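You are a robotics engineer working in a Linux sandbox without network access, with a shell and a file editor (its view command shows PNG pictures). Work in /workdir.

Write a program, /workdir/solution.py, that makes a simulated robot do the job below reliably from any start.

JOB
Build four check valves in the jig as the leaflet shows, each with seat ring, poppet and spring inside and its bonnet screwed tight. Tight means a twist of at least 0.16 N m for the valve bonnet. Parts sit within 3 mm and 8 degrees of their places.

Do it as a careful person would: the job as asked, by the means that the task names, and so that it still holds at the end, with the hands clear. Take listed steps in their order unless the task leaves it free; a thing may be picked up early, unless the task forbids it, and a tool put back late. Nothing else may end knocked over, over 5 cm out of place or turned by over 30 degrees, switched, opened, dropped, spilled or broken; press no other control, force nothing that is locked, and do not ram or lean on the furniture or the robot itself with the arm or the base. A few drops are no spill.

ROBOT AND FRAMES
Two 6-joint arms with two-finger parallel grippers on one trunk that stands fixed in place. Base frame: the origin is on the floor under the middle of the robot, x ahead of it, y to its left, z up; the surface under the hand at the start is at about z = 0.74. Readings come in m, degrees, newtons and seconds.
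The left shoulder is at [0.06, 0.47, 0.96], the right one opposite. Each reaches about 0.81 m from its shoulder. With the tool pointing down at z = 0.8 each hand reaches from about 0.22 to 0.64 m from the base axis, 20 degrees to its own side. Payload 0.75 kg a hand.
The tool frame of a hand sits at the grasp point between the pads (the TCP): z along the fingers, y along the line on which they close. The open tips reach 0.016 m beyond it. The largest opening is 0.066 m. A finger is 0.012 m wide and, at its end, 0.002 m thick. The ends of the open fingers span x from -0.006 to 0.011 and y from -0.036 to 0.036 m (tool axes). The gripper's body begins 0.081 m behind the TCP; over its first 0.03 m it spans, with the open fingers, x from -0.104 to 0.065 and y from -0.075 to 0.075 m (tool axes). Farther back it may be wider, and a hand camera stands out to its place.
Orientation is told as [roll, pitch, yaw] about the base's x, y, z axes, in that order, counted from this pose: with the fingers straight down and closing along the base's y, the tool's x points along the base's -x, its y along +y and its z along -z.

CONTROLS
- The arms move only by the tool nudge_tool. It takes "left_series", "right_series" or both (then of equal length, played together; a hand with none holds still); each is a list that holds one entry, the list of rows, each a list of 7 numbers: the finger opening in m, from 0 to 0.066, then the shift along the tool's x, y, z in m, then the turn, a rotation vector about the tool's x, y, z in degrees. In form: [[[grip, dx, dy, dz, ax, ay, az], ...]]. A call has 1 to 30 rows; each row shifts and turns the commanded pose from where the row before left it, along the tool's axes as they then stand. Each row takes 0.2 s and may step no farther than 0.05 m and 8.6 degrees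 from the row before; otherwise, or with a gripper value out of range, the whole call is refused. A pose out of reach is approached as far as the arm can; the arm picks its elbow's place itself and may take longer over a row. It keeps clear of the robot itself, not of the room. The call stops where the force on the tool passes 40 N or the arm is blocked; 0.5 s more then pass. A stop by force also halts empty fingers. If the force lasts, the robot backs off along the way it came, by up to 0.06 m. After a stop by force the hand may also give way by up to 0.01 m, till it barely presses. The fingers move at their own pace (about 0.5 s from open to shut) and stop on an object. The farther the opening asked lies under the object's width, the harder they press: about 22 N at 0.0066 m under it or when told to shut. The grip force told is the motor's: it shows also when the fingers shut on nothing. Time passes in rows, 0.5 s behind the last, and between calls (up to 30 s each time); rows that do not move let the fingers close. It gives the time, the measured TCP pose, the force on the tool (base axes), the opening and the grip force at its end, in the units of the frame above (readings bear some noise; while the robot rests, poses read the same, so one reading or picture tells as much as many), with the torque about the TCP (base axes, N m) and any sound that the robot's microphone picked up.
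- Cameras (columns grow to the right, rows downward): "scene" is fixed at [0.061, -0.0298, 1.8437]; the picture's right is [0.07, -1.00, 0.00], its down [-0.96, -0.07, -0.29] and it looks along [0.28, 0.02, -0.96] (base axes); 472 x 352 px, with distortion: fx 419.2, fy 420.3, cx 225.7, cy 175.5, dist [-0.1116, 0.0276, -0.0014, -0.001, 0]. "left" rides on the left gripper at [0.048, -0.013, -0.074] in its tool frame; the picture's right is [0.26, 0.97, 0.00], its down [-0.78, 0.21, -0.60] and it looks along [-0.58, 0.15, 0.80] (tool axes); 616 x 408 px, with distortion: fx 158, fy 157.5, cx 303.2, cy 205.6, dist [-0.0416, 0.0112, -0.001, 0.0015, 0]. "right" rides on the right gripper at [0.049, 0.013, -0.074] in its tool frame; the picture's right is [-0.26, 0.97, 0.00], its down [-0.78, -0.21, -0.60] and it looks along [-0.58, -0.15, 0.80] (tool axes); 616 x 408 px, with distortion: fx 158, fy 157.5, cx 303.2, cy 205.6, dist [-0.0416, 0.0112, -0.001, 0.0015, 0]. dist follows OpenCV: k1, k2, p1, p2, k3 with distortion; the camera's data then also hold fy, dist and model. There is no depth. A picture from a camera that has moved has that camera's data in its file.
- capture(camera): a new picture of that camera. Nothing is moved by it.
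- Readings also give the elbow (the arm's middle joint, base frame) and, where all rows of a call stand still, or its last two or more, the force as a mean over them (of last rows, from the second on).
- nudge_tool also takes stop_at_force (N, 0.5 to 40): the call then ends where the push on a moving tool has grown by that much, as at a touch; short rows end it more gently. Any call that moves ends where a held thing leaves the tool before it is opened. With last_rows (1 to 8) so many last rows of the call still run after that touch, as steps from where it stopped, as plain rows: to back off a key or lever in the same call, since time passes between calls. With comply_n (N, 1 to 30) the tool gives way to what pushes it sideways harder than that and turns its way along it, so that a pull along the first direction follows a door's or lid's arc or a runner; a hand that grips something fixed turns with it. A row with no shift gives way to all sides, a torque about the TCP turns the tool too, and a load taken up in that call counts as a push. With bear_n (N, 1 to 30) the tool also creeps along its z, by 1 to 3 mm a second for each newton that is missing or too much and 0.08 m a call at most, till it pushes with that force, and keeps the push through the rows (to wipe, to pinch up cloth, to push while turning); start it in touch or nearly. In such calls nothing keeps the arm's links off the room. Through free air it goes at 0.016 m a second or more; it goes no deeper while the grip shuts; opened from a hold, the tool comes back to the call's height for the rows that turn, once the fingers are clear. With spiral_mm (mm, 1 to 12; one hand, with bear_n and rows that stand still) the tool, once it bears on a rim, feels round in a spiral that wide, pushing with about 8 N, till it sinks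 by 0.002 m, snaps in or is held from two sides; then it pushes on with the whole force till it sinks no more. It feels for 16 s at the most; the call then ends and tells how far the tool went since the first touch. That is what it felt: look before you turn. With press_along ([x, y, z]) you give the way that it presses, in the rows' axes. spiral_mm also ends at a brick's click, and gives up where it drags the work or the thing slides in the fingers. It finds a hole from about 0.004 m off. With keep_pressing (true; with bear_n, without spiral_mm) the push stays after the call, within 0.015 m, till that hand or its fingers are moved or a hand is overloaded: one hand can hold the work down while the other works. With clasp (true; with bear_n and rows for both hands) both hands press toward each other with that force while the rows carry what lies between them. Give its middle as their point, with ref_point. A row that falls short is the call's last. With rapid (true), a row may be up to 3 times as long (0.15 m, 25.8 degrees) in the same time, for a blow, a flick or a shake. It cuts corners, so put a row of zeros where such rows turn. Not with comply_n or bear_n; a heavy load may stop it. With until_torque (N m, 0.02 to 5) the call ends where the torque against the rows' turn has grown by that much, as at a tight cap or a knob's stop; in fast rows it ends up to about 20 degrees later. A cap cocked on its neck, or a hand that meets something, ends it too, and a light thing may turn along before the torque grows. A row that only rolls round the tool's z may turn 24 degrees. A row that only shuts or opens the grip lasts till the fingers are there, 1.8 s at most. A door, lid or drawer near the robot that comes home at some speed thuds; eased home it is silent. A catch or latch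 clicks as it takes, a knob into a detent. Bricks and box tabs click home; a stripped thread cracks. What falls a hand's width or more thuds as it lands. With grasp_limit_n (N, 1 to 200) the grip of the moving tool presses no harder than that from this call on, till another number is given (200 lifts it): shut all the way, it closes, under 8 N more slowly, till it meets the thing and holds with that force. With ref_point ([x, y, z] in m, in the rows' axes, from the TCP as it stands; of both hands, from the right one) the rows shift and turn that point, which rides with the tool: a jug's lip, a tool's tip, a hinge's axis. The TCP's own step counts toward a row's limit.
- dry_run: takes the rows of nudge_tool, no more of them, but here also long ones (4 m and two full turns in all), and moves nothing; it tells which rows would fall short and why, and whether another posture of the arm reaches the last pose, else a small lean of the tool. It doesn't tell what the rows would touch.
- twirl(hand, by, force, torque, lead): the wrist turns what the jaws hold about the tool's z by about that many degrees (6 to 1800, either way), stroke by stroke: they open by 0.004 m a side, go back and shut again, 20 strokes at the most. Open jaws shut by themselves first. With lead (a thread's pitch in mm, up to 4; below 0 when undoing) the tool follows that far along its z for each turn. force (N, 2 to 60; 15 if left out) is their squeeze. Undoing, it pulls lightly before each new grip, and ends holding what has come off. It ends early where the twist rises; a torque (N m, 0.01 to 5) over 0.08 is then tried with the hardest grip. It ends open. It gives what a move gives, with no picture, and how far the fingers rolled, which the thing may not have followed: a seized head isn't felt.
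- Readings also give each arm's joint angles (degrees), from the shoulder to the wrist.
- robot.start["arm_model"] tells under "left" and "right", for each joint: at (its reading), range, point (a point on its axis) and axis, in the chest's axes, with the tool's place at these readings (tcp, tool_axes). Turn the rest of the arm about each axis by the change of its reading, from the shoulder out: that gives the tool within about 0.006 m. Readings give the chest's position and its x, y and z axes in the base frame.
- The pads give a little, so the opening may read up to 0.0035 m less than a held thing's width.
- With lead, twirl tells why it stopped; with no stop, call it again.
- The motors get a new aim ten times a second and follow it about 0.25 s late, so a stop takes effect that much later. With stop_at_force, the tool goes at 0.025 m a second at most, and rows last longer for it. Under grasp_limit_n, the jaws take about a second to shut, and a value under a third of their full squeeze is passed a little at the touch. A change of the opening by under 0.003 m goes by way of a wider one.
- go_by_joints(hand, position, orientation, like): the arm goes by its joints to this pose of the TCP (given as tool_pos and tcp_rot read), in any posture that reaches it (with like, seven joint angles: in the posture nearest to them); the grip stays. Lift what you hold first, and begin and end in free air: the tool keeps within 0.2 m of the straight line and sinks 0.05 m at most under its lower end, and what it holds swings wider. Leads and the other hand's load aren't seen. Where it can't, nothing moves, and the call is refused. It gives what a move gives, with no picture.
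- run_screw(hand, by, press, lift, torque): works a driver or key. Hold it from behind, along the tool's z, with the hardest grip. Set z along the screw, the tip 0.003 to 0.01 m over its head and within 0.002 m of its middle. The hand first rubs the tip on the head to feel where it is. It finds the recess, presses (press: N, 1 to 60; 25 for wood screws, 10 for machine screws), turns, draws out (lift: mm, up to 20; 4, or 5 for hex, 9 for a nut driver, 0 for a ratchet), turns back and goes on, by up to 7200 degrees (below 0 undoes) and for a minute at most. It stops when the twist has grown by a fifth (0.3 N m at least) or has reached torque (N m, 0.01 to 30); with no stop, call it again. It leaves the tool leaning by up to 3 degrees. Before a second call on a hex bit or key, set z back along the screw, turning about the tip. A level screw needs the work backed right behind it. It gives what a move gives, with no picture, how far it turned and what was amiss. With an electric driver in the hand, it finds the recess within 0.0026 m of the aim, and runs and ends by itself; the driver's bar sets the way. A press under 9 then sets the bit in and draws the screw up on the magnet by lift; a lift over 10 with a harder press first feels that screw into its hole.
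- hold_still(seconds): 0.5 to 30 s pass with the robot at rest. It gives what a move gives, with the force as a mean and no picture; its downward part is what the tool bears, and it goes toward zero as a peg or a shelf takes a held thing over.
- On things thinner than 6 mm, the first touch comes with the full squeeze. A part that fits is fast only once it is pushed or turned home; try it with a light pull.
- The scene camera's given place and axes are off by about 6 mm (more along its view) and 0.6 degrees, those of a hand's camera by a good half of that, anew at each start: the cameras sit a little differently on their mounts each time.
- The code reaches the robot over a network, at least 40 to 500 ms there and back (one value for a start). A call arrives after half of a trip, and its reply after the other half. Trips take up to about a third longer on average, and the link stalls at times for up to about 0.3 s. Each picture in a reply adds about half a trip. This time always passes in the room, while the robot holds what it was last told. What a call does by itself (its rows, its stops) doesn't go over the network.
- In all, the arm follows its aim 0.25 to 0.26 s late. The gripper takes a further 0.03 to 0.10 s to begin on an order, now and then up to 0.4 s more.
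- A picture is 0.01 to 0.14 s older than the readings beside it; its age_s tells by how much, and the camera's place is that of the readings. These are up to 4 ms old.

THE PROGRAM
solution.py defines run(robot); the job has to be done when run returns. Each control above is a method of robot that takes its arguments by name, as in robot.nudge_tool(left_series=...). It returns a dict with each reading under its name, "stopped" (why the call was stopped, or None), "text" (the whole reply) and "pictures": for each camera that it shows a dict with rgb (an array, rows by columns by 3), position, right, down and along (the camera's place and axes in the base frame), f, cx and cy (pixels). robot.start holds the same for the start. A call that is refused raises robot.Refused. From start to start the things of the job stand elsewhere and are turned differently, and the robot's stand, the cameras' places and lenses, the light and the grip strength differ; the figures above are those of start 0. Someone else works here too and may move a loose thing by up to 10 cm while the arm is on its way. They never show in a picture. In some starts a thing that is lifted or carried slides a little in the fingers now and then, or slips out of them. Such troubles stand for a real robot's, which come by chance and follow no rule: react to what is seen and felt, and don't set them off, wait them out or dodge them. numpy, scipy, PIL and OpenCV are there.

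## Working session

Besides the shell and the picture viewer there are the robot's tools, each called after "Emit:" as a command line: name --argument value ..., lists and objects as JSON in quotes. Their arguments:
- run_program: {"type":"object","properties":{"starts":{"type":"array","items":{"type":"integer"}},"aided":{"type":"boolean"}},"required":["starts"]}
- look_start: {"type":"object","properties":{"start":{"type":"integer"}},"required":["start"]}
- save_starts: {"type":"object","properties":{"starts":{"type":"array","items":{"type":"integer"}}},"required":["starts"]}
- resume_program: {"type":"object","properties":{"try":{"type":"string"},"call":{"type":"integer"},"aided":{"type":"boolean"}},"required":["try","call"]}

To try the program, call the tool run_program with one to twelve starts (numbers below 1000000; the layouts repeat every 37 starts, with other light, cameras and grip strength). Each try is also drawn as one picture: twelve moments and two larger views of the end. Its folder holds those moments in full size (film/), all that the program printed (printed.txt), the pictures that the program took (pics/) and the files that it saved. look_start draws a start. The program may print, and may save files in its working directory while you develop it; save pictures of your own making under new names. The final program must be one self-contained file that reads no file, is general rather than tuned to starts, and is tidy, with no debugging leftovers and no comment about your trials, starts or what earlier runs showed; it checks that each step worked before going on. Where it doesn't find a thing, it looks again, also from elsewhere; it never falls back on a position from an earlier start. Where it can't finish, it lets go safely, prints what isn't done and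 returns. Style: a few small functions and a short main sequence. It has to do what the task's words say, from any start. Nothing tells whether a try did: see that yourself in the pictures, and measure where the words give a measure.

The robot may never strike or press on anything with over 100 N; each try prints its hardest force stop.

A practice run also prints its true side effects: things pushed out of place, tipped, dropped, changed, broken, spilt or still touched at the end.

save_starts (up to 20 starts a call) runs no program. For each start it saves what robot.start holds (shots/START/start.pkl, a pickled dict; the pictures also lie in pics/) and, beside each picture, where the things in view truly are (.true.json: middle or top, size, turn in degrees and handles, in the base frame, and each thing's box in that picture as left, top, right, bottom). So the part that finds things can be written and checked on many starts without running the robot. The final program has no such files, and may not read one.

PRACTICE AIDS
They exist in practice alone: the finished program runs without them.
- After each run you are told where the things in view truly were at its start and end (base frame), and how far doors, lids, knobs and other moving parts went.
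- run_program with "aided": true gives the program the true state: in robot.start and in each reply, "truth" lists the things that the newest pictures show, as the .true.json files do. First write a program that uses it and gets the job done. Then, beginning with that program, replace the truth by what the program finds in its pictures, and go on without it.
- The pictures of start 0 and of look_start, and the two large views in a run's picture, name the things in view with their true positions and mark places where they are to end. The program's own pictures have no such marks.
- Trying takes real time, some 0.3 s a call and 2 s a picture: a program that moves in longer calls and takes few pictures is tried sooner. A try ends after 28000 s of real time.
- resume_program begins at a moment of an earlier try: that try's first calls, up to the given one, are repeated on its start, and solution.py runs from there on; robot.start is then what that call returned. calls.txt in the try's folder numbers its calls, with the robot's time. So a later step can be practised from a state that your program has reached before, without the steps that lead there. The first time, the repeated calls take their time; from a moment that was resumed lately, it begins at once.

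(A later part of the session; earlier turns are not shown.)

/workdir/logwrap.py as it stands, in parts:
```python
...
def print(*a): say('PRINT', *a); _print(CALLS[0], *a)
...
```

```bash
cd /workdir && ls shots | tr '\n' ' '; ls shots/1 shots/1/pics; python - <<'P'
import json,glob,numpy as np
d=json.load(open(glob.glob('shots/1/pics/*scene*.true.json')[0])); print(d.keys()); 
for k,v in d.items(): print(k,str(v)[:600])
P
```

```text
0 1 10 11 12 13 14 15 16 17 18 19 2 20 21 22 23 24 25 26 27 28 29 3 30 31 32 33 34 35 36 4 5 6 7 8 9 shots/1:
pics
start.pkl

shots/1/pics:
000_left.json
000_left.png
000_left.true.json
000_right.json
000_right.png
000_right.true.json
000_scene.json
000_scene.png
000_scene.true.json
dict_keys(['time_s', 'things'])
time_s 0.0
things [{'name': 'valve body', 'centre': [0.359, 0.04, 0.76], 'size': [0.032, 0.037, 0.04], 'yaw': -26.0, 'tilt': 0, 'foot_top_z': [0.74, 0.78], 'box': [177, 192, 189, 207]}, {'name': 'valve body', 'centre': [0.318, -0.038, 0.76], 'size': [0.032, 0.037, 0.04], 'yaw': 168.0, 'tilt': 0, 'foot_top_z': [0.74, 0.78], 'box': [204, 209, 217, 222]}, {'name': 'valve body', 'centre': [0.557, 0.258, 0.764], 'size': [0.032, 0.037, 0.04], 'yaw': -174.0, 'tilt': 0, 'foot_top_z': [0.744, 0.784], 'box': [103, 119, 118, 134]}, {'name': 'valve body', 'centre': [0.596, 0.054, 0.76], 'size': [0.032, 0.037, 0.04], 'yaw':
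```

```bash
cd /workdir; ls; wc -l src/*.py; cat mk.sh; cat src/a_*.py src/b_*.py
```

```text
armdev.py
base.py
devlib.py
devlib_old.py
ds.py
e1.py
e10.py
e11.py
e12.py
e13.py
e2.py
e3.py
e4.py
e5.py
e6.py
e7.py
e8.py
e9.py
ed.py
fitbox.py
kin.py
lay12.pkl
lib.py
logwrap.py
logwrap_old.py
mk.sh
o1.txt
o2.txt
pics
plot.py
runs
shots
show.py
solution.py
src
src_old
st015.txt
start0
state.py
sv12.pkl
t1.pkl
t1.py
t10.py
t11.py
t12.py
t13.py
t14.py
t15.py
t16.py
t17.py
t18.py
t19.py
t2.pkl
t2.py
t20.pkl
t20.py
t21.py
t22.py
t23.py
t24.py
t25.py
t26.py
t27.py
t28.py
t29.py
t3.py
t30.py
t31.py
t32.py
t33.py
t34.py
t35.py
t36.py
t37.py
t4.pkl
t4.py
t40.py
t41.py
t42.py
t43.py
t44.py
t45.py
t46.py
t47.py
t48.py
t49.py
t5.py
t50.py
t51.py
t52.py
t53.py
t54.py
t55.py
t56.py
t6.py
t7.py
t8.py
t9.py
up.py
v
vis.py
x.py
  104 src/a_geometry.py
  123 src/b_view.py
  169 src/c_hand.py
  140 src/d_calibrate.py
  162 src/e_parts.py
  157 src/f_bench.py
  456 src/g_steps.py
 1311 total
#!/bin/bash
# mk.sh [run step]: development build, optionally resuming at a step of an earlier run
cd /workdir; cat src/[a-y]_*.py > solution.py
if [ -n "$1" ]; then python - "$1" "$2" <<'P'
import sys,pickle,base64
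L=pickle.load(open(sys.argv[1]+'/log.pkl','rb'))
c=[r['note'] for n,k,r in L if n=='note' and r['note'][:2]==('checkpoint',sys.argv[2])][-1]
open('solution.py','a').write('\nSTATE=%r\nSKIP=%r\nBASE=%d\n'%(base64.b64encode(c[3]).decode(),c[1],c[2])); print('resume at call',c[2])
P
fi
[ -n "$EXP" ] && cat $EXP >> solution.py
cat logwrap.py >> solution.py
import itertools

import cv2
import numpy as np
from scipy.spatial.transform import Rotation

MM = 1e-3
UP = np.array([0.0, 0.0, 1.0])
TABLE = 0.74
SHOULDER = {"left": np.array([0.06, 0.47, 0.96]), "right": np.array([0.06, -0.47, 0.96])}
UPPER_ARM, ELBOW_BEND, FOREARM, WRIST = np.hypot(0.06, 0.3), np.arctan2(0.06, 0.3), 0.3, 0.1994
FINGERS_DOWN = np.diag([-1.0, 1.0, -1.0])


class Stuck(Exception):
    """A step that could not be done."""


class Mishap(Exception):
    """Something went otherwise than planned, so the step is begun again."""


class Stopped(Mishap):
    """The robot ended a move early."""


# ---------------------------------------------------------------- geometry

def frame(position=(0, 0, 0), turn=(0, 0, 0)):
    """A 4 x 4 pose from a position and a rotation vector."""
    pose = np.eye(4)
    pose[:3, :3], pose[:3, 3] = cv2.Rodrigues(np.array(turn, float))[0], position
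    return pose


def vector(pose):
    return np.r_[pose[:3, 3], Rotation.from_matrix(pose[:3, :3]).as_rotvec()]


def at(pose, points):
    return np.asarray(points) @ pose[:3, :3].T + pose[:3, 3]


inv = np.linalg.inv
norm = np.linalg.norm


def unit(v):
    return v / np.maximum(norm(v, axis=-1, keepdims=True), 1e-12)


def apart_by(a, b):
    """The level distance between two poses."""
    return norm(a[:2, 3] - b[:2, 3])


def between(a, b, metres, degrees, least=1):
    """Poses from a (left out) to b in even steps no longer than given."""
    d = vector(inv(a) @ b)
    n = int(max(least, np.ceil(norm(d[:3]) / metres), np.ceil(np.degrees(norm(d[3:])) / degrees)))
    return [a @ frame(d[:3] * k / n, d[3:] * k / n) for k in range(1, n + 1)]


def box_points(x, y, z, step):
    """A grid of points in a box whose bounds are given in mm."""
    axes = [np.linspace(a, b, 1 + int(np.ceil(abs(b - a) / step))) for a, b in (x, y, z)]
    return np.stack(np.meshgrid(*axes), -1).reshape(-1, 3) * MM


def leaning(position, lean, heading):
    """A tool pose with level closing line whose fingers lean out towards heading (degrees)."""
    pose = frame(position)
    pose[:3, :3] = Rotation.from_euler("yz", [-lean, heading], degrees=True).as_matrix() @ FINGERS_DOWN
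    return pose


def forward(side, joints):
    pose = frame(SHOULDER[side])
    for angle, axis, link in zip(joints, (2, 1, 1, 2, 1, 2), ([0, 0, 0], [0, 0, 0], [0.06, 0, 0.3],
                                                              [0, 0, FOREARM], [0, 0, 0], [0, 0, 0])):
        pose = pose @ frame(link, np.eye(3)[axis] * angle)
    return pose @ frame([0, 0, WRIST])


def inverse(side, pose):
    """The six joint angles, elbow up, that bring the tool to a pose."""
    wrist = pose[:3, 3] - WRIST * pose[:3, 2] - SHOULDER[side]
    out, span, waist = np.hypot(*wrist[:2]), norm(wrist), np.arctan2(wrist[1], wrist[0])
    upper = np.arctan2(out, wrist[2]) - np.arccos(
        np.clip((UPPER_ARM ** 2 + span ** 2 - FOREARM ** 2) / (2 * UPPER_ARM * span), -1, 1))
    fore = np.arctan2(out - UPPER_ARM * np.sin(upper), wrist[2] - UPPER_ARM * np.cos(upper))
    rest = Rotation.from_euler("ZY", [waist, fore]).inv() * Rotation.from_matrix(pose[:3, :3])
    return np.r_[waist, upper - ELBOW_BEND, fore - upper + ELBOW_BEND, rest.as_euler("ZYZ")]


def least_squares(errors, x, spread, prior=0, scale=None, rounds=3):
    """Gauss-Newton with a normal prior; errors beyond scale count less. Gives x and its information."""
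    for _ in range(rounds):
        e = errors(x)
        slope = np.array([(errors(x + d) - e) / 1e-6 for d in np.eye(len(x)) * 1e-6])
        weighted = slope if scale is None else slope / (1 + (e / scale) ** 2)
        information = weighted @ slope.T + np.diag(np.power(spread, -2.0))
        x = x - np.linalg.solve(information, weighted @ e + (x - prior) / np.square(spread))
    return x, information


# ---------------------------------------------------------------- pictures and edge models

class View:
    """A hand camera's picture, the camera's pose, and the pixels that show nothing useful."""

    def __init__(self, picture, pose):
        self.rgb, self.pose = picture["rgb"].astype(np.float32), pose
        self.focal = np.array([picture["f"], picture["fy"]])
        self.centre = np.array([picture["cx"], picture["cy"]])
        self.lens = np.array(picture["dist"], float)
        self.hidden = np.zeros(self.rgb.shape[:2], np.uint8)

    def pixel(self, points, pose=None):
        """Where points show that are given in the world, or in a frame with this pose in the camera's."""
        p = at(inv(self.pose) if pose is None else pose, points)
        x, y = np.moveaxis(np.clip(p[..., :2] / np.maximum(p[..., 2:], MM), -3, 3), -1, 0)
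        (k1, k2, p1, p2), r = self.lens[:4], x * x + y * y
        bend = 1 + k1 * r + k2 * r * r
        return self.centre + self.focal * np.stack([x * bend + 2 * p1 * x * y + p2 * (r + 2 * x * x),
                                                    y * bend + 2 * p2 * x * y + p1 * (r + 2 * y * y)], -1)

    def shows(self, pixels):
        i = np.round(pixels).astype(int)
        inside = np.clip(i, 3, np.array(self.hidden.shape[::-1]) - 4)
        return (i == inside).all(-1) & (self.hidden[inside[..., 1], inside[..., 0]] == 0)

    def hide(self, points, pose=None, margin=2):
        hull = cv2.convexHull(np.round(self.pixel(points, pose)).astype(np.int32))
        cv2.fillConvexPoly(self.hidden, hull, 1)
        cv2.polylines(self.hidden, [hull], True, 1, 2 * margin + 1)

    def normals(self, edges, pose):
        """The pixels of edge points and the outward direction across the edge at each."""
        pixels = self.pixel(edges[:, :3], pose)
        along = unit(self.pixel(edges[:, :3] + 1e-4 * edges[:, 3:6], pose) - pixels)
        outward = self.pixel(edges[:, :3] + 1e-4 * edges[:, 6:9], pose) - pixels
        across = np.c_[along[:, 1], -along[:, 0]]
        return pixels, across * np.where((outward * across).sum(1) < 0, -1, 1)[:, None]


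def sample(image, pixels):
    pixels = pixels.astype(np.float32)
    return cv2.remap(image, pixels[..., 0], pixels[..., 1], cv2.INTER_CUBIC, borderMode=cv2.BORDER_REPLICATE)


def steps_across(image, pixels, across, reach):
    """Offsets up to reach pixels along each direction, and the image's rise (or change of colour) there.

    Steps are placed in linear light, where blur does not shift them, and sized in grey levels."""
    offsets = np.arange(-reach - 1, reach + 1.1, 0.5)
    light = sample(image ** 2.2, pixels[:, None] + across[:, None] * offsets[:, None])
    level = np.maximum(light.mean(1, keepdims=True), 20 ** 2.2)
    rise = (light[:, 2:] - light[:, :-2]) / (2.2 * level ** (1.2 / 2.2))
    return offsets[1:-1], rise if image.ndim == 2 else norm(rise, axis=2)


def nearest_step(offsets, strength):
    """For each line the offset and strength of the strongest step, near ones preferred."""
    before, here, after = strength[:, :-2], strength[:, 1:-1], strength[:, 2:]
    peaks = here * (here >= before) * (here >= after)
    k = np.arange(len(here)), np.argmax(peaks * np.exp(-(offsets[1:-1] / offsets[-2]) ** 2), 1)
    fine = (before[k] - after[k]) / np.minimum(before[k] - 2 * here[k] + after[k], -1e-6)
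    return offsets[1:-1][k[1]] + np.clip(fine / 4, -0.25, 0.25), peaks[k]


def line(a, b, outward, count):
    """Edge points (place, direction, outward side) on a straight edge given in mm."""
    a, b = np.array(a) * MM, np.array(b) * MM
    return np.c_[np.linspace(a, b, count), np.tile(np.r_[unit(b - a), outward], (count, 1))]


class Shape:
    """A solid of round (48-sided) and six-sided pieces; each is a loop of (radius, height) in mm."""

    def __init__(self, *pieces):
        self.edges = np.vstack([self.edges_of(sides, np.array(loop) * MM) for sides, loop in pieces])
        self.points = self.edges[:, :3]
        self.sections = []
        for sides, loop in pieces:
            section = np.zeros((260, 160), np.uint8)
            cv2.fillPoly(section, [np.round(np.array(loop) * 64).astype(np.int32)], 1, shift=4)
            self.sections.append((sides, cv2.erode(section, np.ones((3, 3))) > 0))

    @staticmethod
    def edges_of(sides, loop):
        """Rows of place, direction, the two faces' normals and kind (0 smooth, 1 ridge, 2 groove)."""
        angle = np.arange(sides) * 2 * np.pi / sides
        out, round_ = np.c_[np.cos(angle), np.sin(angle), 0 * angle], np.c_[-np.sin(angle), np.cos(angle), 0 * angle]
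        half, run = np.tan(np.pi / sides), np.roll(loop, -1, 0) - loop
        faces = [dz * out - dr * UP for dr, dz in unit(run)]
        rows = []
        for j, (r, z) in enumerate(loop):
            ridge = run[j - 1, 0] * run[j, 1] > run[j - 1, 1] * run[j, 0]
            for f in (np.linspace(-0.8, 0.8, 8) if sides == 6 else [0]) if r else []:
                rows.append(np.c_[r * (out + f * half * round_) + z * UP, round_, faces[j - 1], faces[j],
                                  np.full(sides, 1 if ridge else 2)])
            count = int(run[j, 1] / (1.3 * MM))
            for f in (np.arange(count) + 0.5) / max(count, 1):
                corner, (r1, z1) = out + half * round_, loop[j] + f * run[j]
                rows.append(np.c_[r1 * corner + z1 * UP, unit(run[j, 0] * corner + run[j, 1] * UP), faces[j],
                                  np.roll(faces[j], -1, 0), np.full(sides, sides == 6)])
        return np.vstack(rows)

    def blocks(self, points, direction):
        """Which rays from these points along these directions run into the solid."""
        p = points[:, None] + unit(direction)[:, None] * (np.arange(1, 60, 1.3) * MM)[:, None]
        x, y, row = np.abs(p[..., 0]), np.abs(p[..., 1]), np.clip(p[..., 2] * 4000 + 0.5, -1, 259).astype(int)
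        hit = np.zeros(len(points), bool)
        for sides, section in self.sections:
            radius = np.maximum(x, 0.5 * x + 0.866 * y) if sides == 6 else np.hypot(x, y)
            hit |= (section[row, np.minimum(radius * 4000 + 0.5, 159).astype(int)] & (p[..., 2] > 0)).any(1)
        return hit

    def seen_from(self, eye):
        """The edges in sight (place, direction, outward side), and which of them lie on the outline."""
        e = self.edges
        first, second = (((eye - e[:, :3]) * e[:, k:k + 3]).sum(1) > 0 for k in (6, 9))
        keep = np.where(first ^ second, e[:, 12] < 2, first & (e[:, 12] > 0))
        keep[keep] = ~self.blocks(e[keep, :3], eye - e[keep, :3])
        e, rim = e[keep], (first ^ second)[keep]
        return np.c_[e[:, :6], e[:, 6:9] + e[:, 9:12]], rim & ~self.blocks(e[:, :3], e[:, :3] - eye)
```

```bash
cd /workdir; cat src/c_*.py src/d_*.py
```

```text
# ---------------------------------------------------------------- the arms

OPEN = 0.066
FINGER_EDGES = np.vstack([line((-2, 0.4, 13), (-23.4, 6.3, -46), (-1, 0, 0), 30),
                          line((0, 0.1, 16), (7, 0.1, 16), (0, 0, 1), 6),
                          line((9.2, 3.9, 13), (18, 22.2, -30), (1, 1, 0), 26),
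                          line((8.6, 4.9, -32), (10.3, 5.8, -41), (-1, 0, 0), 5),
                          line((11, 7.2, -54.8), (17, 7.2, -54.8), (0, 0, 1), 6)])
FINGER_BLOCKS = np.array([[(-1, 0, 16), (8.5, 0, 16), (-1, 2.6, 16), (8.6, 2.6, 16),
                           (-25, 6.5, -50), (-25, 30, -50), (20, 6, -42), (20.5, 27.5, -42)],
                          [(20, 6, -41), (20, 31, -41), (28, 7, -48), (28, 34, -48),
                           (-26, 7, -53), (-20, 8, -80), (30, 7, -75), (30, 45, -75)]]) * MM
TIP = np.array([5.5, 0, 16]) * MM
JOINT_FRICTION = np.radians([0.16, 1.2, 0.33, 0.1, 0.11, 0.1])
JOINT_SAG = np.radians([0, -1.5, -0.4, 0, 0, 0])
JOINT_SLACK = np.radians([0.05, 0.1, 0.2, 0.25, 0.25, 0.3])


def both_fingers(points, opening):
    """Rows that start with a point on one finger, for both fingers at this opening."""
    moved = points + np.eye(points.shape[-1])[1] * opening / 2
    return np.concatenate([moved, moved * np.resize([1, -1, 1], points.shape[-1])])


class Hand:
    """One arm. Its poses are true ones: the readings corrected by what its camera has seen."""

    def __init__(self, robot, side):
        self.robot, self.side, self.sign = robot, side, 1 if side == "left" else -1
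        self.reading, self.grip = robot.start, OPEN
        self.aim = self.read_pose()
        self.told_mount = inv(self.aim) @ self.camera_pose(robot.start["pictures"][side])
        self.mount = frame([0.049, -0.013 * self.sign, -0.074])
        self.mount[:3, :3] = self.told_mount[:3, :3]
        self.bend, self.offset = np.zeros(9), np.eye(4)
        self.load, self.origin, self.adrift = None, None, False
        self.trim, self.posture = np.zeros(6), self.read("joint angles").tolist()

    @staticmethod
    def camera_pose(picture):
        pose = frame(picture["position"])
        pose[:3, :3] = Rotation.from_matrix(np.c_[picture["right"], picture["down"], picture["along"]]).as_matrix()
        return pose

    def read(self, name):
        return np.array(self.reading[f"{self.side}_{name}"])

    def read_pose(self):
        pose = frame(self.read("tool_pos"))
        pose[:3, :3] = Rotation.from_euler("xyz", self.read("tcp_rot"), degrees=True).as_matrix() @ FINGERS_DOWN
        return pose

    def model(self, joints, bend):
        """The tool's pose at these joint readings, given the joints' offsets and the shoulder's."""
        return self.offset @ frame(bend[6:]) @ forward(self.side, joints + bend[:6])

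    def joints_for(self, pose):
        return inverse(self.side, frame(-self.bend[6:]) @ inv(self.offset) @ pose) - self.bend[:6]

    def aim_for(self, joints, sliding=0):
        """The pose to command for these joint angles: it leads them by their sag and, as they slide, by their friction."""
        lead = JOINT_SAG + sliding * JOINT_FRICTION
        lead[1] *= norm((at(forward(self.side, joints), -0.1 * UP) - SHOULDER[self.side])[:2]) / 0.5
        return forward(self.side, joints + lead + self.trim)

    def reaches(self, pose, spare=1.0):
        """Whether the arm gets there with its elbow and wrist well bent; plans keep some room to spare."""
        if norm(pose[:3, 3] - WRIST * pose[:3, 2] - SHOULDER[self.side] - self.bend[6:]) > 0.596 - 0.008 * spare:
            return False
        joints = np.degrees(self.joints_for(pose))
        return (joints[1] < 68.5 - 2 * spare and abs(joints[3]) < 120 - 25 * spare
                and 8 + 7 * spare < joints[4] < 112 - 12 * spare and abs(joints[5]) < 165 - 10 * spare)

    @property
    def joints(self):
        return inverse(self.side, self.read_pose())

    @property
    def pose(self):
        return self.model(self.joints, self.bend)

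    def look(self):
        picture = self.robot.capture(camera=self.side)["pictures"][self.side]
        joints = inverse(self.side, self.camera_pose(picture) @ inv(self.told_mount))
        view = View(picture, self.model(joints, self.bend) @ self.mount)
        view.joints, view.opening = joints, float(self.read("gripper_width"))
        self.hide_fingers(view)
        return view

    def hide_fingers(self, view):
        view.hidden[:] = 0
        view.hidden[340:] = 1
        for block in both_fingers(FINGER_BLOCKS, view.opening):
            view.hide(block, inv(self.mount))

    def send(self, aims, rests=0, **options):
        """Step the commanded pose through these aims, then rest for some rows."""
        rows = []
        for aim in aims:
            for pose in between(self.aim, aim, 0.048, 8.4):
                step = vector(inv(self.aim) @ pose)
                shift, turn = step[:3].round(4), np.degrees(step[3:]).round(2)
                rows.append([self.grip, *shift.tolist(), *turn.tolist()])
                self.aim = self.aim @ frame(shift, np.radians(turn))
        rows += [[self.grip, 0, 0, 0, 0, 0, 0]] * rests
        for k in range(0, len(rows), 30):
            self.reading = self.robot.nudge_tool(**{f"{self.side}_series": [rows[k:k + 30]]}, **options)
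            if self.reading["stopped"]:
                self.aim, self.adrift = self.read_pose(), True
                raise Stopped(self.reading["stopped"])

    def jump(self, pose):
        """Go by the joints through free air, which also tells the commanded pose exactly."""
        self.trim, self.adrift = np.zeros(6), False
        self.aim = self.aim_for(self.joints_for(pose))
        angles = Rotation.from_matrix(self.aim[:3, :3] @ FINGERS_DOWN).as_euler("xyz", degrees=True)
        try:
            self.reading = self.robot.go_by_joints(hand=self.side, position=self.aim[:3, 3].tolist(),
                                                   orientation=angles.tolist(), like=self.posture)
        except self.robot.Refused:
            self.aim = self.aim_for(self.joints)

    def rise(self, height):
        """Go straight up. After a stop only plain steps are safe, until a jump has told the commanded pose anew."""
        if self.adrift:
            self.send(between(self.aim, frame(max(height, 0.06) * UP) @ self.aim, 0.012, 6))
            self.jump(self.pose)
        else:
            self.steer([self.joints_for(pose) for pose in between(self.pose, frame(height * UP) @ self.pose, 0.008, 6)])

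    def steer(self, way, learn=0.5, rests=0, boldness=1, sinking=False, **options):
        """Go through these joint angles, and learn from what is missed at the end."""
        joints, sliding, aims = self.joints, 0, []
        for wanted in way:
            joints, sliding = wanted, np.clip(sliding + (wanted - joints) / JOINT_SLACK, -1, 1)
            sliding[1] = 1 if sinking else sliding[1]
            aims.append(self.aim_for(joints, boldness * sliding))
        self.send(between(self.aim, aims[0], 0.048, 8.4, 4) + aims[1:], rests, **options)
        if np.abs(joints - self.joints).max() > np.radians(12):
            self.aim, self.adrift = self.read_pose(), True
            raise Mishap(f"the {self.side} arm did not get where it was sent")
        self.trim = np.clip(self.trim + learn * np.clip(joints - self.joints, -0.02, 0.02), -0.03, 0.03)

    def move(self, *goals, pace=0.02, **options):
        """Go straight from goal to goal."""
        if not all(self.reaches(goal, 0) for goal in goals):
            raise Mishap(f"the way is out of the {self.side} arm's reach")
        poses = [pose for a, b in zip((self.pose, *goals), goals) for pose in between(a, b, pace, 6)]
        self.steer([self.joints_for(pose) for pose in poses], **options)

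    def settle(self, goal, level=0.7 * MM, height=1.5 * MM, tries=8):
        """Move until the fingertips are that near to where the goal puts them."""
        for attempt in range(tries):
            self.move(goal, learn=0.3, boldness=1 - 0.03 * attempt)
            miss = at(self.pose, TIP) - at(goal, TIP)
            if norm(miss[:2]) < level and abs(miss[2]) < height:
                return True
        return False

    def wiggle(self, radius):
        """Go once round a small level circle, keeping up the downward push."""
        angles = np.linspace(0, 2.5 * np.pi, 11)
        self.send([frame(radius * np.array([np.cos(a), np.sin(a), 0])) @ self.aim for a in angles] + [self.aim])

    def set_grip(self, opening, **options):
        self.grip = float(opening)
        self.send([], 3, **options)


# ---------------------------------------------------------------- the jig, and calibration by it

PLATE = TABLE + 12 * MM
NEST = Shape((6, [(25.05, 0), (25.05, 10.4), (16.55, 10.4), (16.55, 0)]))
NESTS = np.outer([-1.5, -0.5, 0.5, 1.5], [64 * MM, 0, 0])
PLATE_EDGES = np.vstack([line((-128, 49.1 * s, 0), (128, 49.1 * s, 0), (0, -s, 0), 45) for s in (-1, 1)]
                        + [line((133.8 * s, -45, 0), (133.8 * s, 45, 0), (-s, 0, 0), 16) for s in (-1, 1)])


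def follow(view, image, edges_at, pose_of, spread, reaches, least):
    """Fit x so that edges, placed in the camera's frame by pose_of(x), lie on rises of the image.

    Gives x, its information and the share of the edge points that found their rise."""
    x = np.zeros(len(spread))
    for reach in reaches:
        edges = edges_at(pose_of(x))
        if len(edges) < 20:
            return x, np.diag(np.power(spread, -2.0)), 0
        pixels, across = view.normals(edges, pose_of(x))
        offset, rise = nearest_step(*steps_across(image, pixels, across, reach))
        weight, found = np.clip(rise / least - 0.5, 0, 1) * 3 / reach, pixels + across * offset[:, None]

        def errors(y):
            return weight * ((view.pixel(edges[:, :3], pose_of(y)) - found) * across).sum(1)
        x, information = least_squares(errors, x, spread, scale=0.6)
    return x, information, np.mean((weight > 0) & (np.abs(errors(x)) < 0.6 * weight))


def calibrate_mount(hand, views):
    """Find where the camera sits on the gripper from the outline of the open, dark fingers."""
    edges, mount = both_fingers(FINGER_EDGES, views[0].opening), hand.mount
    brightest = np.max([view.rgb.max(2) for view in views], 0)
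    x, _, share = follow(views[0], np.sqrt(brightest), lambda pose: edges,
                         lambda x: inv(frame(x[:3]) @ mount @ frame(turn=x[3:])),
                         [4 * MM] * 3 + [0.006] * 3, (14, 10, 6, 4, 2, 2), 0.7)
    hand.mount = frame(x[:3]) @ mount @ frame(turn=x[3:])
    return share


def jig_edges(view, pose):
    """The edges between the dark nests, the bright plate and the table that this view shows."""
    eye, edges = inv(pose)[:3, 3], [PLATE_EDGES]
    for nest in NESTS:
        seen, outline = NEST.seen_from(eye - nest)
        edges.append(seen[outline] + np.r_[nest, np.zeros(6)])
    edges = np.vstack(edges)
    return edges[view.shows(view.pixel(edges[:, :3], pose)) & (at(pose, edges[:, :3])[:, 2] > 0.02)]


def track_jig(view, pose, reaches=(4, 2, 1.5), spread=(3 * MM, 0.01)):
    """The jig's pose in the camera's frame, refined from a guess, with information and share found."""
    x, information, share = follow(view, view.rgb[..., 0], lambda p: jig_edges(view, p),
                                   lambda x: frame(x[:3], x[3:]) @ pose, np.repeat(spread, 3), reaches, 12)
    return frame(x[:3], x[3:]) @ pose, information, share


def find_jig(view):
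    """Look for four dark rings in a row; give the jig's pose in the camera's frame, or None."""
    grid = np.stack(np.meshgrid(np.arange(0.33, 0.7, 2 * MM), np.arange(-0.36, 0.32, 2 * MM), PLATE + 5 * MM), -1)[:, :, 0]
    radius = np.hypot(*np.mgrid[-17:18, -17:18]) * 2
    likeness = cv2.matchTemplate(sample(view.rgb[..., 0], view.pixel(grid)),
                                 np.float32(np.abs(radius - 22) > 6.5), cv2.TM_CCOEFF_NORMED)
    peaks = (likeness == cv2.dilate(likeness, np.ones((15, 15)))) & (likeness > 0.3)
    rings, score, best = grid[17:-17, 17:-17][peaks], likeness[peaks], (0, None)
    for a in rings:
        for b in rings[(np.abs(rings - a - [0, 0.192, 0]) < 0.04).all(1)]:
            gaps = norm(np.linspace(a, b, 4)[:, None] - rings, axis=2)
            if gaps.min(1).max() < 7 * MM:
                best = max(best, (score[gaps.argmin(1)].sum(), rings[gaps.argmin(1)]), key=lambda c: c[0])
    if best[1] is None:
        return None
    guess = inv(view.pose) @ frame(np.r_[best[1].mean(0)[:2], PLATE], [0, 0, np.pi / 2])
    x, _ = least_squares(lambda x: (view.pixel(NESTS + 5 * MM * UP, frame(x[:3], x[3:]) @ guess)
                                    - view.pixel(best[1])).ravel(), np.zeros(6), [0.02] * 3 + [0.07] * 3)
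    pose, _, share = track_jig(view, frame(x[:3], x[3:]) @ guess, (8, 8, 5, 3, 2, 1.5), (0.02, 0.1))
    return pose if share > 0.6 else None


def bearing(hand, point):
    """The direction from a hand's shoulder to a point, in degrees."""
    dx, dy = (point - SHOULDER[hand.side])[:2]
    return np.degrees(np.arctan2(dy, dx))


def tips_at(point, lean, heading):
    return leaning(point, lean, heading) @ frame(-TIP)


def fit_arms(sightings, jig):
    """Fit each arm's bends, and the jig's place, to where the cameras saw the jig."""
    hands = list(dict.fromkeys(hand for hand, *_ in sightings))

    def jig_pose(x):
        return frame([x[0], x[1], PLATE], x[2] * UP)

    def errors(x):
        bends = dict(zip(hands, x[3:].reshape(-1, 9)))
        return np.concatenate([weight @ vector(inv(hand.model(joints, bends[hand]) @ hand.mount) @ jig_pose(x) @ inv(seen))
                               for hand, joints, seen, weight in sightings])
    x, _ = least_squares(errors, np.r_[jig[:2, 3], vector(jig)[5], np.concatenate([h.bend for h in hands])],
                         np.r_[1e3, 1e3, 1e3, np.tile([0.02, 0.02, 0.03, 0.05, 0.05, 0.05, 2 * MM, 2 * MM, 3 * MM], len(hands))],
                         scale=3)
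    for hand, bend in zip(hands, x[3:].reshape(-1, 9)):
        hand.bend = bend
    return jig_pose(x)


def sighting(hand, view, guess, reaches=(8, 5, 3, 2, 1.5)):
    seen, information, share = track_jig(view, guess, reaches, (8 * MM, 0.03))
    spread = inv(information) + np.diag(np.repeat([0.7 * MM, 0.004], 3)) ** 2
    return [(hand, view.joints, seen, np.linalg.cholesky(inv(spread)).T)] if share > 0.55 else []


def calibrate(hand, sightings):
    """Find the jig with this hand's camera and view it from several postures. Gives the jig's pose."""
    s, views = hand.sign, []
    for x, y, lean in ((0.42, 0.07, 35), (0.47, 0.12, 40), (0.38, 0.02, 30), (0.4, 0.16, 45)):
        hand.move(tips_at([x, y * s, 0.93], lean, -25 * s), rests=1)
        views.append(hand.look())
        seen = find_jig(views[-1])
        if seen is not None:
            break
    else:
        raise Mishap("the jig is not to be seen")
    sightings += sighting(hand, views[-1], seen)
    jig = fit_arms(sightings, views[-1].pose @ seen)
    for back, side, height, lean, heading in ((0.05, 0.06, 0.15, 30, -45), (0.02, 0.1, 0.14, 32, -75), (0.04, 0.05, 0.12, 35, -15),
                                              (0.15, 0.2, 0.15, 45, -25), (0.06, 0.16, 0.13, 25, -40), (0.03, 0.07, 0.11, 30, -45)):
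        pose = tips_at(jig[:3, 3] + [-back, side * s, height], lean, heading * s)
        while not hand.reaches(pose, 0.3):
            pose = frame([-0.01, 0.01 * s, 0]) @ pose
        hand.move(pose, rests=1)
        views.append(hand.look())
        sightings += sighting(hand, views[-1], inv(views[-1].pose) @ jig)
        jig = fit_arms(sightings, jig)
    if calibrate_mount(hand, views) < 0.5 or sum(h is hand for h, *_ in sightings) < 4:
        raise Mishap(f"the {hand.side} camera could not be calibrated")
    return fit_arms(sightings, jig)
```

```bash
cd /workdir; cat src/e_*.py src/f_*.py
```

```text
# ---------------------------------------------------------------- the parts, and finding them

def prism(radius, low, high, sides=24):
    """The corners of an upright prism given in mm; radius is the distance of its sides."""
    angle = (np.arange(2 * sides) + 0.5) * 2 * np.pi / sides
    radius = radius / np.cos(np.pi / sides)
    return np.c_[radius * np.cos(angle), radius * np.sin(angle), np.repeat([low, high], sides)] * MM


class Kind:
    """A kind of part, with its shape and its look in its material's map. The measures are in mm:

    grip is how high and how wide it is gripped; heights are those of its foot over the nest's floor
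    where it begins to go in, where it is let go, and where it then rests."""

    def __init__(self, name, material, grip, heights, shape, patches):
        self.name, self.material, self.shape, self.patches = name, material, shape, patches
        self.grip_height, self.grip_width, self.entry, self.release, self.seat = np.r_[grip, heights] * MM
        self.six_sided, self.opening = material == "brass", self.grip_width + 12 * MM
        self.radius, self.height = norm(shape.points[:, :2], axis=1).max(), shape.points[:, 2].max()


BODY = Kind("body", "brass", (21, 29.5), (10.4, 0, 0),
            Shape((6, [(16, 0), (16, 14), (0, 14), (0, 0)]),
                  (48, [(15, 14), (15, 26), (14.1, 27), (14.1, 38), (13.3, 40), (11.5, 40), (11.5, 14)])),
            [(1, prism(16, 0, 14, 6)), (1, prism(14.3, 14, 40)), (1.6, prism(11.5, 40, 40))])
RING = Kind("seat ring", "white", (5.7, 20), (40, 36, 14),
            Shape((48, [(10.5, 0), (10.5, 6.8), (10, 7.3), (6.1, 7.3), (6.1, 0)])),
            [(0.2, prism(10.5, 0, 7)), (1, prism(10.5, 7, 7)), (-0.3, prism(6.1, 7, 7))])
POPPET = Kind("poppet", "steel", (16, 9), (40, 31, 22),
              Shape((48, [(9.25, 0), (10, 0.8), (10, 5.4), (4.6, 5.4), (4.6, 23.6), (3.5, 26), (0, 26), (0, 0)])),
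              [(1, prism(10, 1, 5.4)), (1, prism(4.6, 5, 26))])
SPRING = Kind("spring", "dark", (13, 14.5), (48, 33, 28),
              Shape((48, [(7.75, 0), (7.75, 20), (5.6, 20), (5.6, 0)])),
              [(1, prism(7.75, 0, 20))])
BONNET = Kind("bonnet", "brass", (13, 34), (40, 32.5, 33),
              Shape((6, [(17, 0), (17, 22), (0, 22), (0, 0)]),
                    (48, [(15.2, 22), (15.2, 23.5), (13.4, 25.6), (7.3, 25.6), (7.3, 44), (6.9, 46), (4.1, 46), (4.1, 22)])),
              [(1, prism(17, 0, 22, 6)), (1, prism(7.3, 22, 46)), (0.3, prism(4.1, 46, 46))])
KINDS = BODY, RING, POPPET, SPRING, BONNET


def materials(view):
    """How much each pixel looks like each material, judged against the green of the table."""
    r, g, b = np.moveaxis(view.rgb + 1, 2, 0)
    table = (g > 1.12 * r) & (g > 0.95 * b) & (b > 0.9 * r) & (g > 50) & (view.hidden == 0)
    green = np.median(view.rgb[table], 0) if table.sum() > 500 else np.float32([115, 150, 150])
    r, g, b = np.moveaxis((view.rgb + 1) / green, 2, 0)

    def ramp(value, low, high):
        return np.clip((value - low) / (high - low), 0, 1)
    brass, warm = ramp((r - b) / (r + b), 0.17, 0.35), (r - g) / (r + g)
    return {"brass": brass * (1 + 0.6 * ramp(warm, 0.24, 0.32)), "white": r * (1 - brass),
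            "steel": ramp(warm, 0.01, 0.1) * ramp(g, 0.45, 0.65) * (1 - brass),
            "dark": ramp(np.maximum(r * 0.8, b), 0.85, 0.45)}


def table_grid(low, high, height):
    x, y = np.meshgrid(*(np.arange(a, b, 2 * MM) for a, b in zip(low, high)))
    return np.dstack([x, y, np.full_like(x, height)])


def peaks(likeness, least):
    return (likeness == cv2.dilate(likeness, np.ones((13, 13)))) & (likeness > least)


def match(view, image, kind, pose, reach):
    """Slide a part's look by up to reach pixels over its material's map. Gives the best likeness and pose."""
    outlines = [view.pixel(at(pose, corners)) for _, corners in kind.patches]
    corners = np.vstack(outlines)
    margin = 2 + 0.12 * np.ptp(corners, axis=0).min()
    low, high = np.int32(corners.min(0) - margin), np.int32(corners.max(0) + margin + 2)
    if np.mean(view.shows(corners)) < 0.9:
        return 0, pose
    look = np.zeros((high - low)[::-1] * 3, np.float32)
    for (value, _), outline in zip(kind.patches, outlines):
        cv2.fillConvexPoly(look, cv2.convexHull(np.int32(((outline - low) * 3 + 1) * 16)), value, shift=4)
    look = cv2.GaussianBlur(look, (0, 0), 2)[1::3, 1::3]
    window = cv2.getRectSubPix(image, (high - low + 2 * reach).tolist(), ((low + high - 1) / 2).tolist())
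    _, likeness, _, place = cv2.minMaxLoc(cv2.matchTemplate(window, look, cv2.TM_CCOEFF_NORMED))
    middle = pose[:3, 3] + kind.height / 2 * UP
    slope = (view.pixel(middle + np.eye(3)[:2] * MM) - view.pixel(middle)) / MM
    return likeness, frame(np.r_[np.linalg.solve(slope.T, np.subtract(place, reach)), 0]) @ pose


def detect(view, kinds=KINDS):
    """The upright parts that a view shows, best first, as (likeness, kind, pose)."""
    eye, maps, found = view.pose[:3, 3], materials(view), []
    far = 1.4 * (eye[2] - TABLE)
    for kind in kinds:
        grid = table_grid(np.maximum(eye[:2] - far, (0.2, -0.62)), np.minimum(eye[:2] + far, (0.83, 0.58)),
                          TABLE + kind.height / 2)
        radius, pixels = np.hypot(*np.mgrid[-17:18, -17:18]) * 2 * MM - kind.radius, view.pixel(grid)
        inner, outer = radius < 0, np.abs(radius - 8 * MM) < 5 * MM
        contrast = cv2.filter2D(sample(maps["steel" if kind is RING else kind.material], pixels), -1,
                                inner / inner.sum() - outer / outer.sum())
        spots = peaks(contrast, 0.4) & view.shows(pixels) & (norm(grid[..., :2] - eye[:2], axis=2) < far)
        for spot, strength in zip(grid[spots], contrast[spots]):
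            reach = int(kind.height / 3 * view.focal[0] / norm(spot - eye)) + 2
            pose = match(view, maps[kind.material], kind, frame(np.r_[spot[:2], TABLE + 2 * MM]), reach)[1]
            likeness, pose = max((match(view, maps[kind.material], kind, pose @ frame(turn=yaw * UP), 2)
                                  for yaw in np.radians(range(0, 60 if kind.six_sided else 1, 10))), key=first)
            found.append((likeness + 0.17 * (kind is RING) + min(0, strength - 0.6), kind, pose))
    return apart([f for f in found if f[0] > 0.7])


def first(row):
    return row[0]


def apart(found):
    """Of things found at one place, keep the likeliest."""
    kept = []
    for row in sorted(found, key=first, reverse=True):
        if all(norm(row[2][:2, 3] - other[2][:2, 3]) > 24 * MM for other in kept):
            kept.append(row)
    return kept


def track(view, kind, pose, spread, covers=(), reaches=(3, 2, 1.5)):
    """Refine a part's pose by those of its edges that the covers (shape, pose) leave in sight.

    spread is its doubt in its own axes (mm, degrees). Gives the pose and the share of edges found."""
    middle = frame(kind.grip_height * UP)

    def placed(x):
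        return pose @ middle @ frame(x[:3], x[3:]) @ inv(middle)

    def edges_at(seen):
        edges, outline = kind.shape.seen_from(inv(seen)[:3, 3])
        edges = edges[view.shows(view.pixel(edges[:, :3], seen)) & (outline | (kind is not SPRING))]
        for shape, place in covers:
            points = at(inv(place) @ view.pose @ seen, edges[:, :3])
            edges = edges[~shape.blocks(points, at(inv(place), view.pose[:3, 3]) - points)]
        return edges
    x, _, share = follow(view, view.rgb, edges_at, lambda x: inv(view.pose) @ placed(x),
                         0.3 * np.r_[np.multiply(spread[:3], MM), np.radians(spread[3:])] + 1e-6, reaches, 14)
    return placed(x), share


def best_shifted(view, kind, pose, shifts):
    """Of a pose shifted in these ways, the one whose edges fall on the strongest steps of colour."""
    seen = inv(view.pose) @ pose
    edges, outline = kind.shape.seen_from(inv(seen)[:3, 3])
    edges = edges[outline | (kind is not SPRING)]
    across, pixels = view.normals(edges, seen)[1], view.pixel(at(pose, edges[:, :3]) + shifts[:, None])
    steps = norm(sample(view.rgb, pixels + 0.7 * across) - sample(view.rgb, pixels - 0.7 * across), axis=2)
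    score = np.sum(np.minimum(steps / 50, 1) * view.shows(pixels), 1) / (view.shows(pixels).sum(1) + 5)
    return frame(shifts[np.argmax(score - 12 * norm(shifts, axis=1))]) @ pose


def locate(view, kind, guesses, spread, covers=()):
    """Track a part from several guesses. Gives the fit that finds most of its edges, near the first guess if as good."""
    fits = [track(view, kind, guess, spread, covers) for guess in guesses]
    return max(fits, key=lambda fit: fit[1] - 15 * norm(fit[0][:3, 3] - guesses[0][:3, 3]))


def turned(kind, pose):
    """A pose, and for a six-sided part the other ways that it may be turned."""
    return [pose @ frame(turn=yaw * UP) for yaw in np.radians(range(0, 60 if kind.six_sided else 1, 12))]


# ---------------------------------------------------------------- the bench, and ways across it

def walls(x0, y0, x1, y1):
    return [(x0, y0, x1, y0, 12, 2), (x0, y1, x1, y1, 12, 2), (x0, y0, x0, y1, 12, 2), (x1, y0, x1, y1, 12, 2)]


# Keep-out blocks round the jig (ahead, left; mm): two corners, top, rounding.
FIXTURES = MM * np.array(
    [(-50, -134, 50, 134, 12, 0), (0, -96, 0, 96, 22.5, 29), (-130, -900, 70, -443, 66, 0), (-160, 610, 90, 900, 60, 0)]
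    + [(115 + 0.577 * z, y0, 320, y1, z + 10, 0) for z in range(0, 270, 15) for y0, y1 in ((-212, 212), (-950, -528), (555, 980))])
TRAY_WALLS = MM * np.array(walls(-188, 173, 79, 353) + walls(-188, -343, 79, -163))
FINGER_POINTS = np.vstack([np.linspace(FINGER_BLOCKS[0, :4], FINGER_BLOCKS[0, 4:], 8).reshape(-1, 3), FINGER_BLOCKS[1]])
GRIPPER_POINTS = np.vstack([box_points((-25, 25), (-75, 75), (-81, -115), 25), box_points((-108, -60), (-21, 21), (-90, -140), 30),
                            box_points((45, 72), (-23, 23), (-70, -95), 12), box_points((-35, 35), (-35, 35), (-130, -200), 40)])
LEANS, HEADINGS = range(10, 46, 5), np.arange(-130, 131, 5)


def yaw_of(pose):
    return np.degrees(np.arctan2(pose[1, 0], pose[0, 0]))


def heading_of(tool):
    return np.degrees(np.arctan2(-tool[0, 1], tool[1, 1]))


def lean_of(tool):
    return np.degrees(np.arctan2(-tool[2, 0], -tool[2, 2]))


def sixth(degrees):
    """The least turn that a six-sided thing cannot tell from this one."""
    return (degrees + 30) % 60 - 30


def rest_pose(hand):
    return tips_at([0.33, 0.36 * hand.sign, 0.97], 0, -20 * hand.sign)


class Part:
    """A part and its pose: in the world, or in the tool's frame while it is a hand's load."""

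    def __init__(self, kind, pose):
        self.kind, self.pose = kind, pose

    @property
    def grip_point(self):
        return at(self.pose, self.kind.grip_height * UP)


class Bench:
    """What is known to stand where: the jig, the loose parts, and the parts in each nest."""

    def __init__(self, hands, jig):
        self.hands, self.jig, self.loose, self.valves = hands, jig, [], [[] for _ in NESTS]
        self.station = jig @ frame([0, 0, TABLE - PLATE], -np.pi / 2 * UP)
        self.nests = [jig @ frame(nest) for nest in NESTS]
        self.tight, self.failures, self.phantoms = set(), [], []

    @property
    def parts(self):
        return self.loose + sum(self.valves, [])

    def blocks(self, but=()):
        rows = []
        for part in self.parts:
            if part not in but:
                x, y, z = at(inv(self.station), part.pose[:3, 3])
                rows.append((x, y, x, y, z + part.kind.height, part.kind.radius))
        return np.vstack([FIXTURES, *rows])

    def gaps(self, points, blocks):
        """How far each point lies beside each block, and how far over it."""
        p = at(inv(self.station), points)[:, None]
        beside = norm(np.maximum(np.maximum(blocks[:, :2] - p[..., :2], p[..., :2] - blocks[:, 2:4]), 0), axis=2)
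        return beside - blocks[:, 5], p[..., 2] - blocks[:, 4]

    def room(self, points, blocks):
        """The least distance between these points and the blocks."""
        return np.hypot(*np.maximum(self.gaps(points, blocks), 0)).min(initial=1)

    def of_kind(self, kind):
        return [part for part in self.loose if part.kind is kind]

    def missing(self, kind):
        """How many parts of a kind are not known to be anywhere."""
        return len(NESTS) - sum(part.kind is kind for part in self.parts)

    def unfinished(self):
        lacks = [[kind.name for kind in KINDS[len(valve):]] + ["tightening"] for valve in self.valves]
        return "; ".join(f"valve {n + 1} from the right lacks {', '.join(lack)}" for n, lack in enumerate(lacks) if n not in self.tight)

    def notice(self, found):
        """Take in the detected parts that are new; doubtful ones only while their kind is short."""
        for likeness, kind, pose in found:
            if (likeness > (0.72 if self.missing(kind) > 0 else 0.84) and self.room(pose[None, :3, 3], FIXTURES) > 2 * MM
                    and all(apart_by(part.pose, pose) > 20 * MM for part in self.loose)
                    and sum(part.kind is kind and apart_by(part.pose, pose) < 10 * MM for part in self.phantoms) < 2):
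                self.loose.append(Part(kind, pose))

    def costs(self, hand, point, lean, opening, but):
        """For each heading, how awkward it is to have the fingertips at a point (infinite if impossible)."""
        costs, blocks = np.full(len(HEADINGS), np.inf), self.blocks(but)
        blocks = blocks[self.gaps(point[None], blocks)[0][0] < 0.22]
        fingers, ahead = both_fingers(FINGER_POINTS, opening), bearing(hand, point)
        for k in np.flatnonzero(np.abs(HEADINGS - ahead) < 80):
            pose = tips_at(point, lean, HEADINGS[k])
            if hand.reaches(pose) and hand.reaches(frame(0.065 * UP) @ pose):
                room = min(1.5 * self.room(at(pose, fingers), blocks), self.room(at(pose, GRIPPER_POINTS), blocks))
                if room > 0.7 * MM:
                    room = min(room, 2.5 * MM + self.room(at(pose, fingers), TRAY_WALLS))
                    costs[k] = (30 * MM / min(room, 30 * MM)) + ((HEADINGS[k] - ahead) / 50) ** 2
        return costs + max(0, 0.05 - hand.sign * point[1]) * 10

    def clear_way(self, hand, poses):
        """These poses at the heights where the hand and its load pass over everything, and what that way costs.

        It is high enough for a part that stands where none is known; a load is best carried over bare table."""
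        points = np.vstack([both_fingers(FINGER_POINTS[::3], max(hand.grip, 0.034)), GRIPPER_POINTS])
        if hand.load:
            points = np.vstack([points, at(hand.load.pose, prism(hand.load.kind.radius / MM, 0, 0, 6))])
        blocks, heights, cost = np.vstack([self.blocks(), TRAY_WALLS, (-2, -2, 2, 2, 46 * MM, 0)]), [], 0
        for pose in poses:
            beside, over = self.gaps(at(pose, points), blocks)
            heights.append(pose[2, 3] + (14 if hand.load else 32) * MM - over[beside < 10 * MM].min())
            cost += 0.08 * bool(hand.load and beside[-6:, :-1].min() < 8 * MM)
        heights[0], heights[-1] = max(heights[0], poses[0][2, 3]), max(heights[-1], poses[-1][2, 3])
        steps = np.arange(len(poses))
        heights = (heights - 20 * MM * np.maximum(np.abs(steps - steps[:, None]) - 1, 0)).max(1)
        way = [frame((height - pose[2, 3]) * UP) @ pose for height, pose in zip(heights, poses)]
        return cost + np.sum(heights - TABLE) + 100 * sum(not hand.reaches(pose, 0.2) for pose in way), way

    def travel(self, hand, goal):
        """Send the other hand to rest, and go to a pose."""
        for other in self.hands:
            if other is not hand and norm(other.pose[:3, 3] - rest_pose(other)[:3, 3]) > 0.04:
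                self.go(other, rest_pose(other))
        self.go(hand, goal)

    def go(self, hand, goal):
        """Go to a pose over everything else, with the fingers turned more upright where the arm needs that."""
        hand.offset, ways = np.eye(4), []
        start = hand.pose
        aside = unit(np.cross(goal[:3, 3] - start[:3, 3], UP))
        for tilt in np.radians([0, 12, 24]):
            vias = [frame(aside * detour) @ pose @ frame(turn=[0, tilt, 0]) for pose in between(start, goal, 1, 360, 4)[:3]
                    for detour in ((0, -0.04, 0.04, -0.08, 0.08, -0.14, 0.14) if hand.load else (0, -0.12, 0.12))]
            ways += [self.clear_way(hand, [start] + between(start, via, 0.02, 6) + between(via, goal, 0.02, 6))
                     for via in vias if via[0, 3] > min(self.jig[0, 3] - 0.18, start[0, 3] - MM, goal[0, 3] - MM)]
            cost, way = min(ways, key=first)
            if cost < 100:
                break
        stretch = 10 if hand.load else 20
        for k in range(0, len(way), stretch):
            hand.move(*way[k:k + stretch], pace=0.018 if hand.load else 0.03)
        hand.move(goal, rests=1)
```

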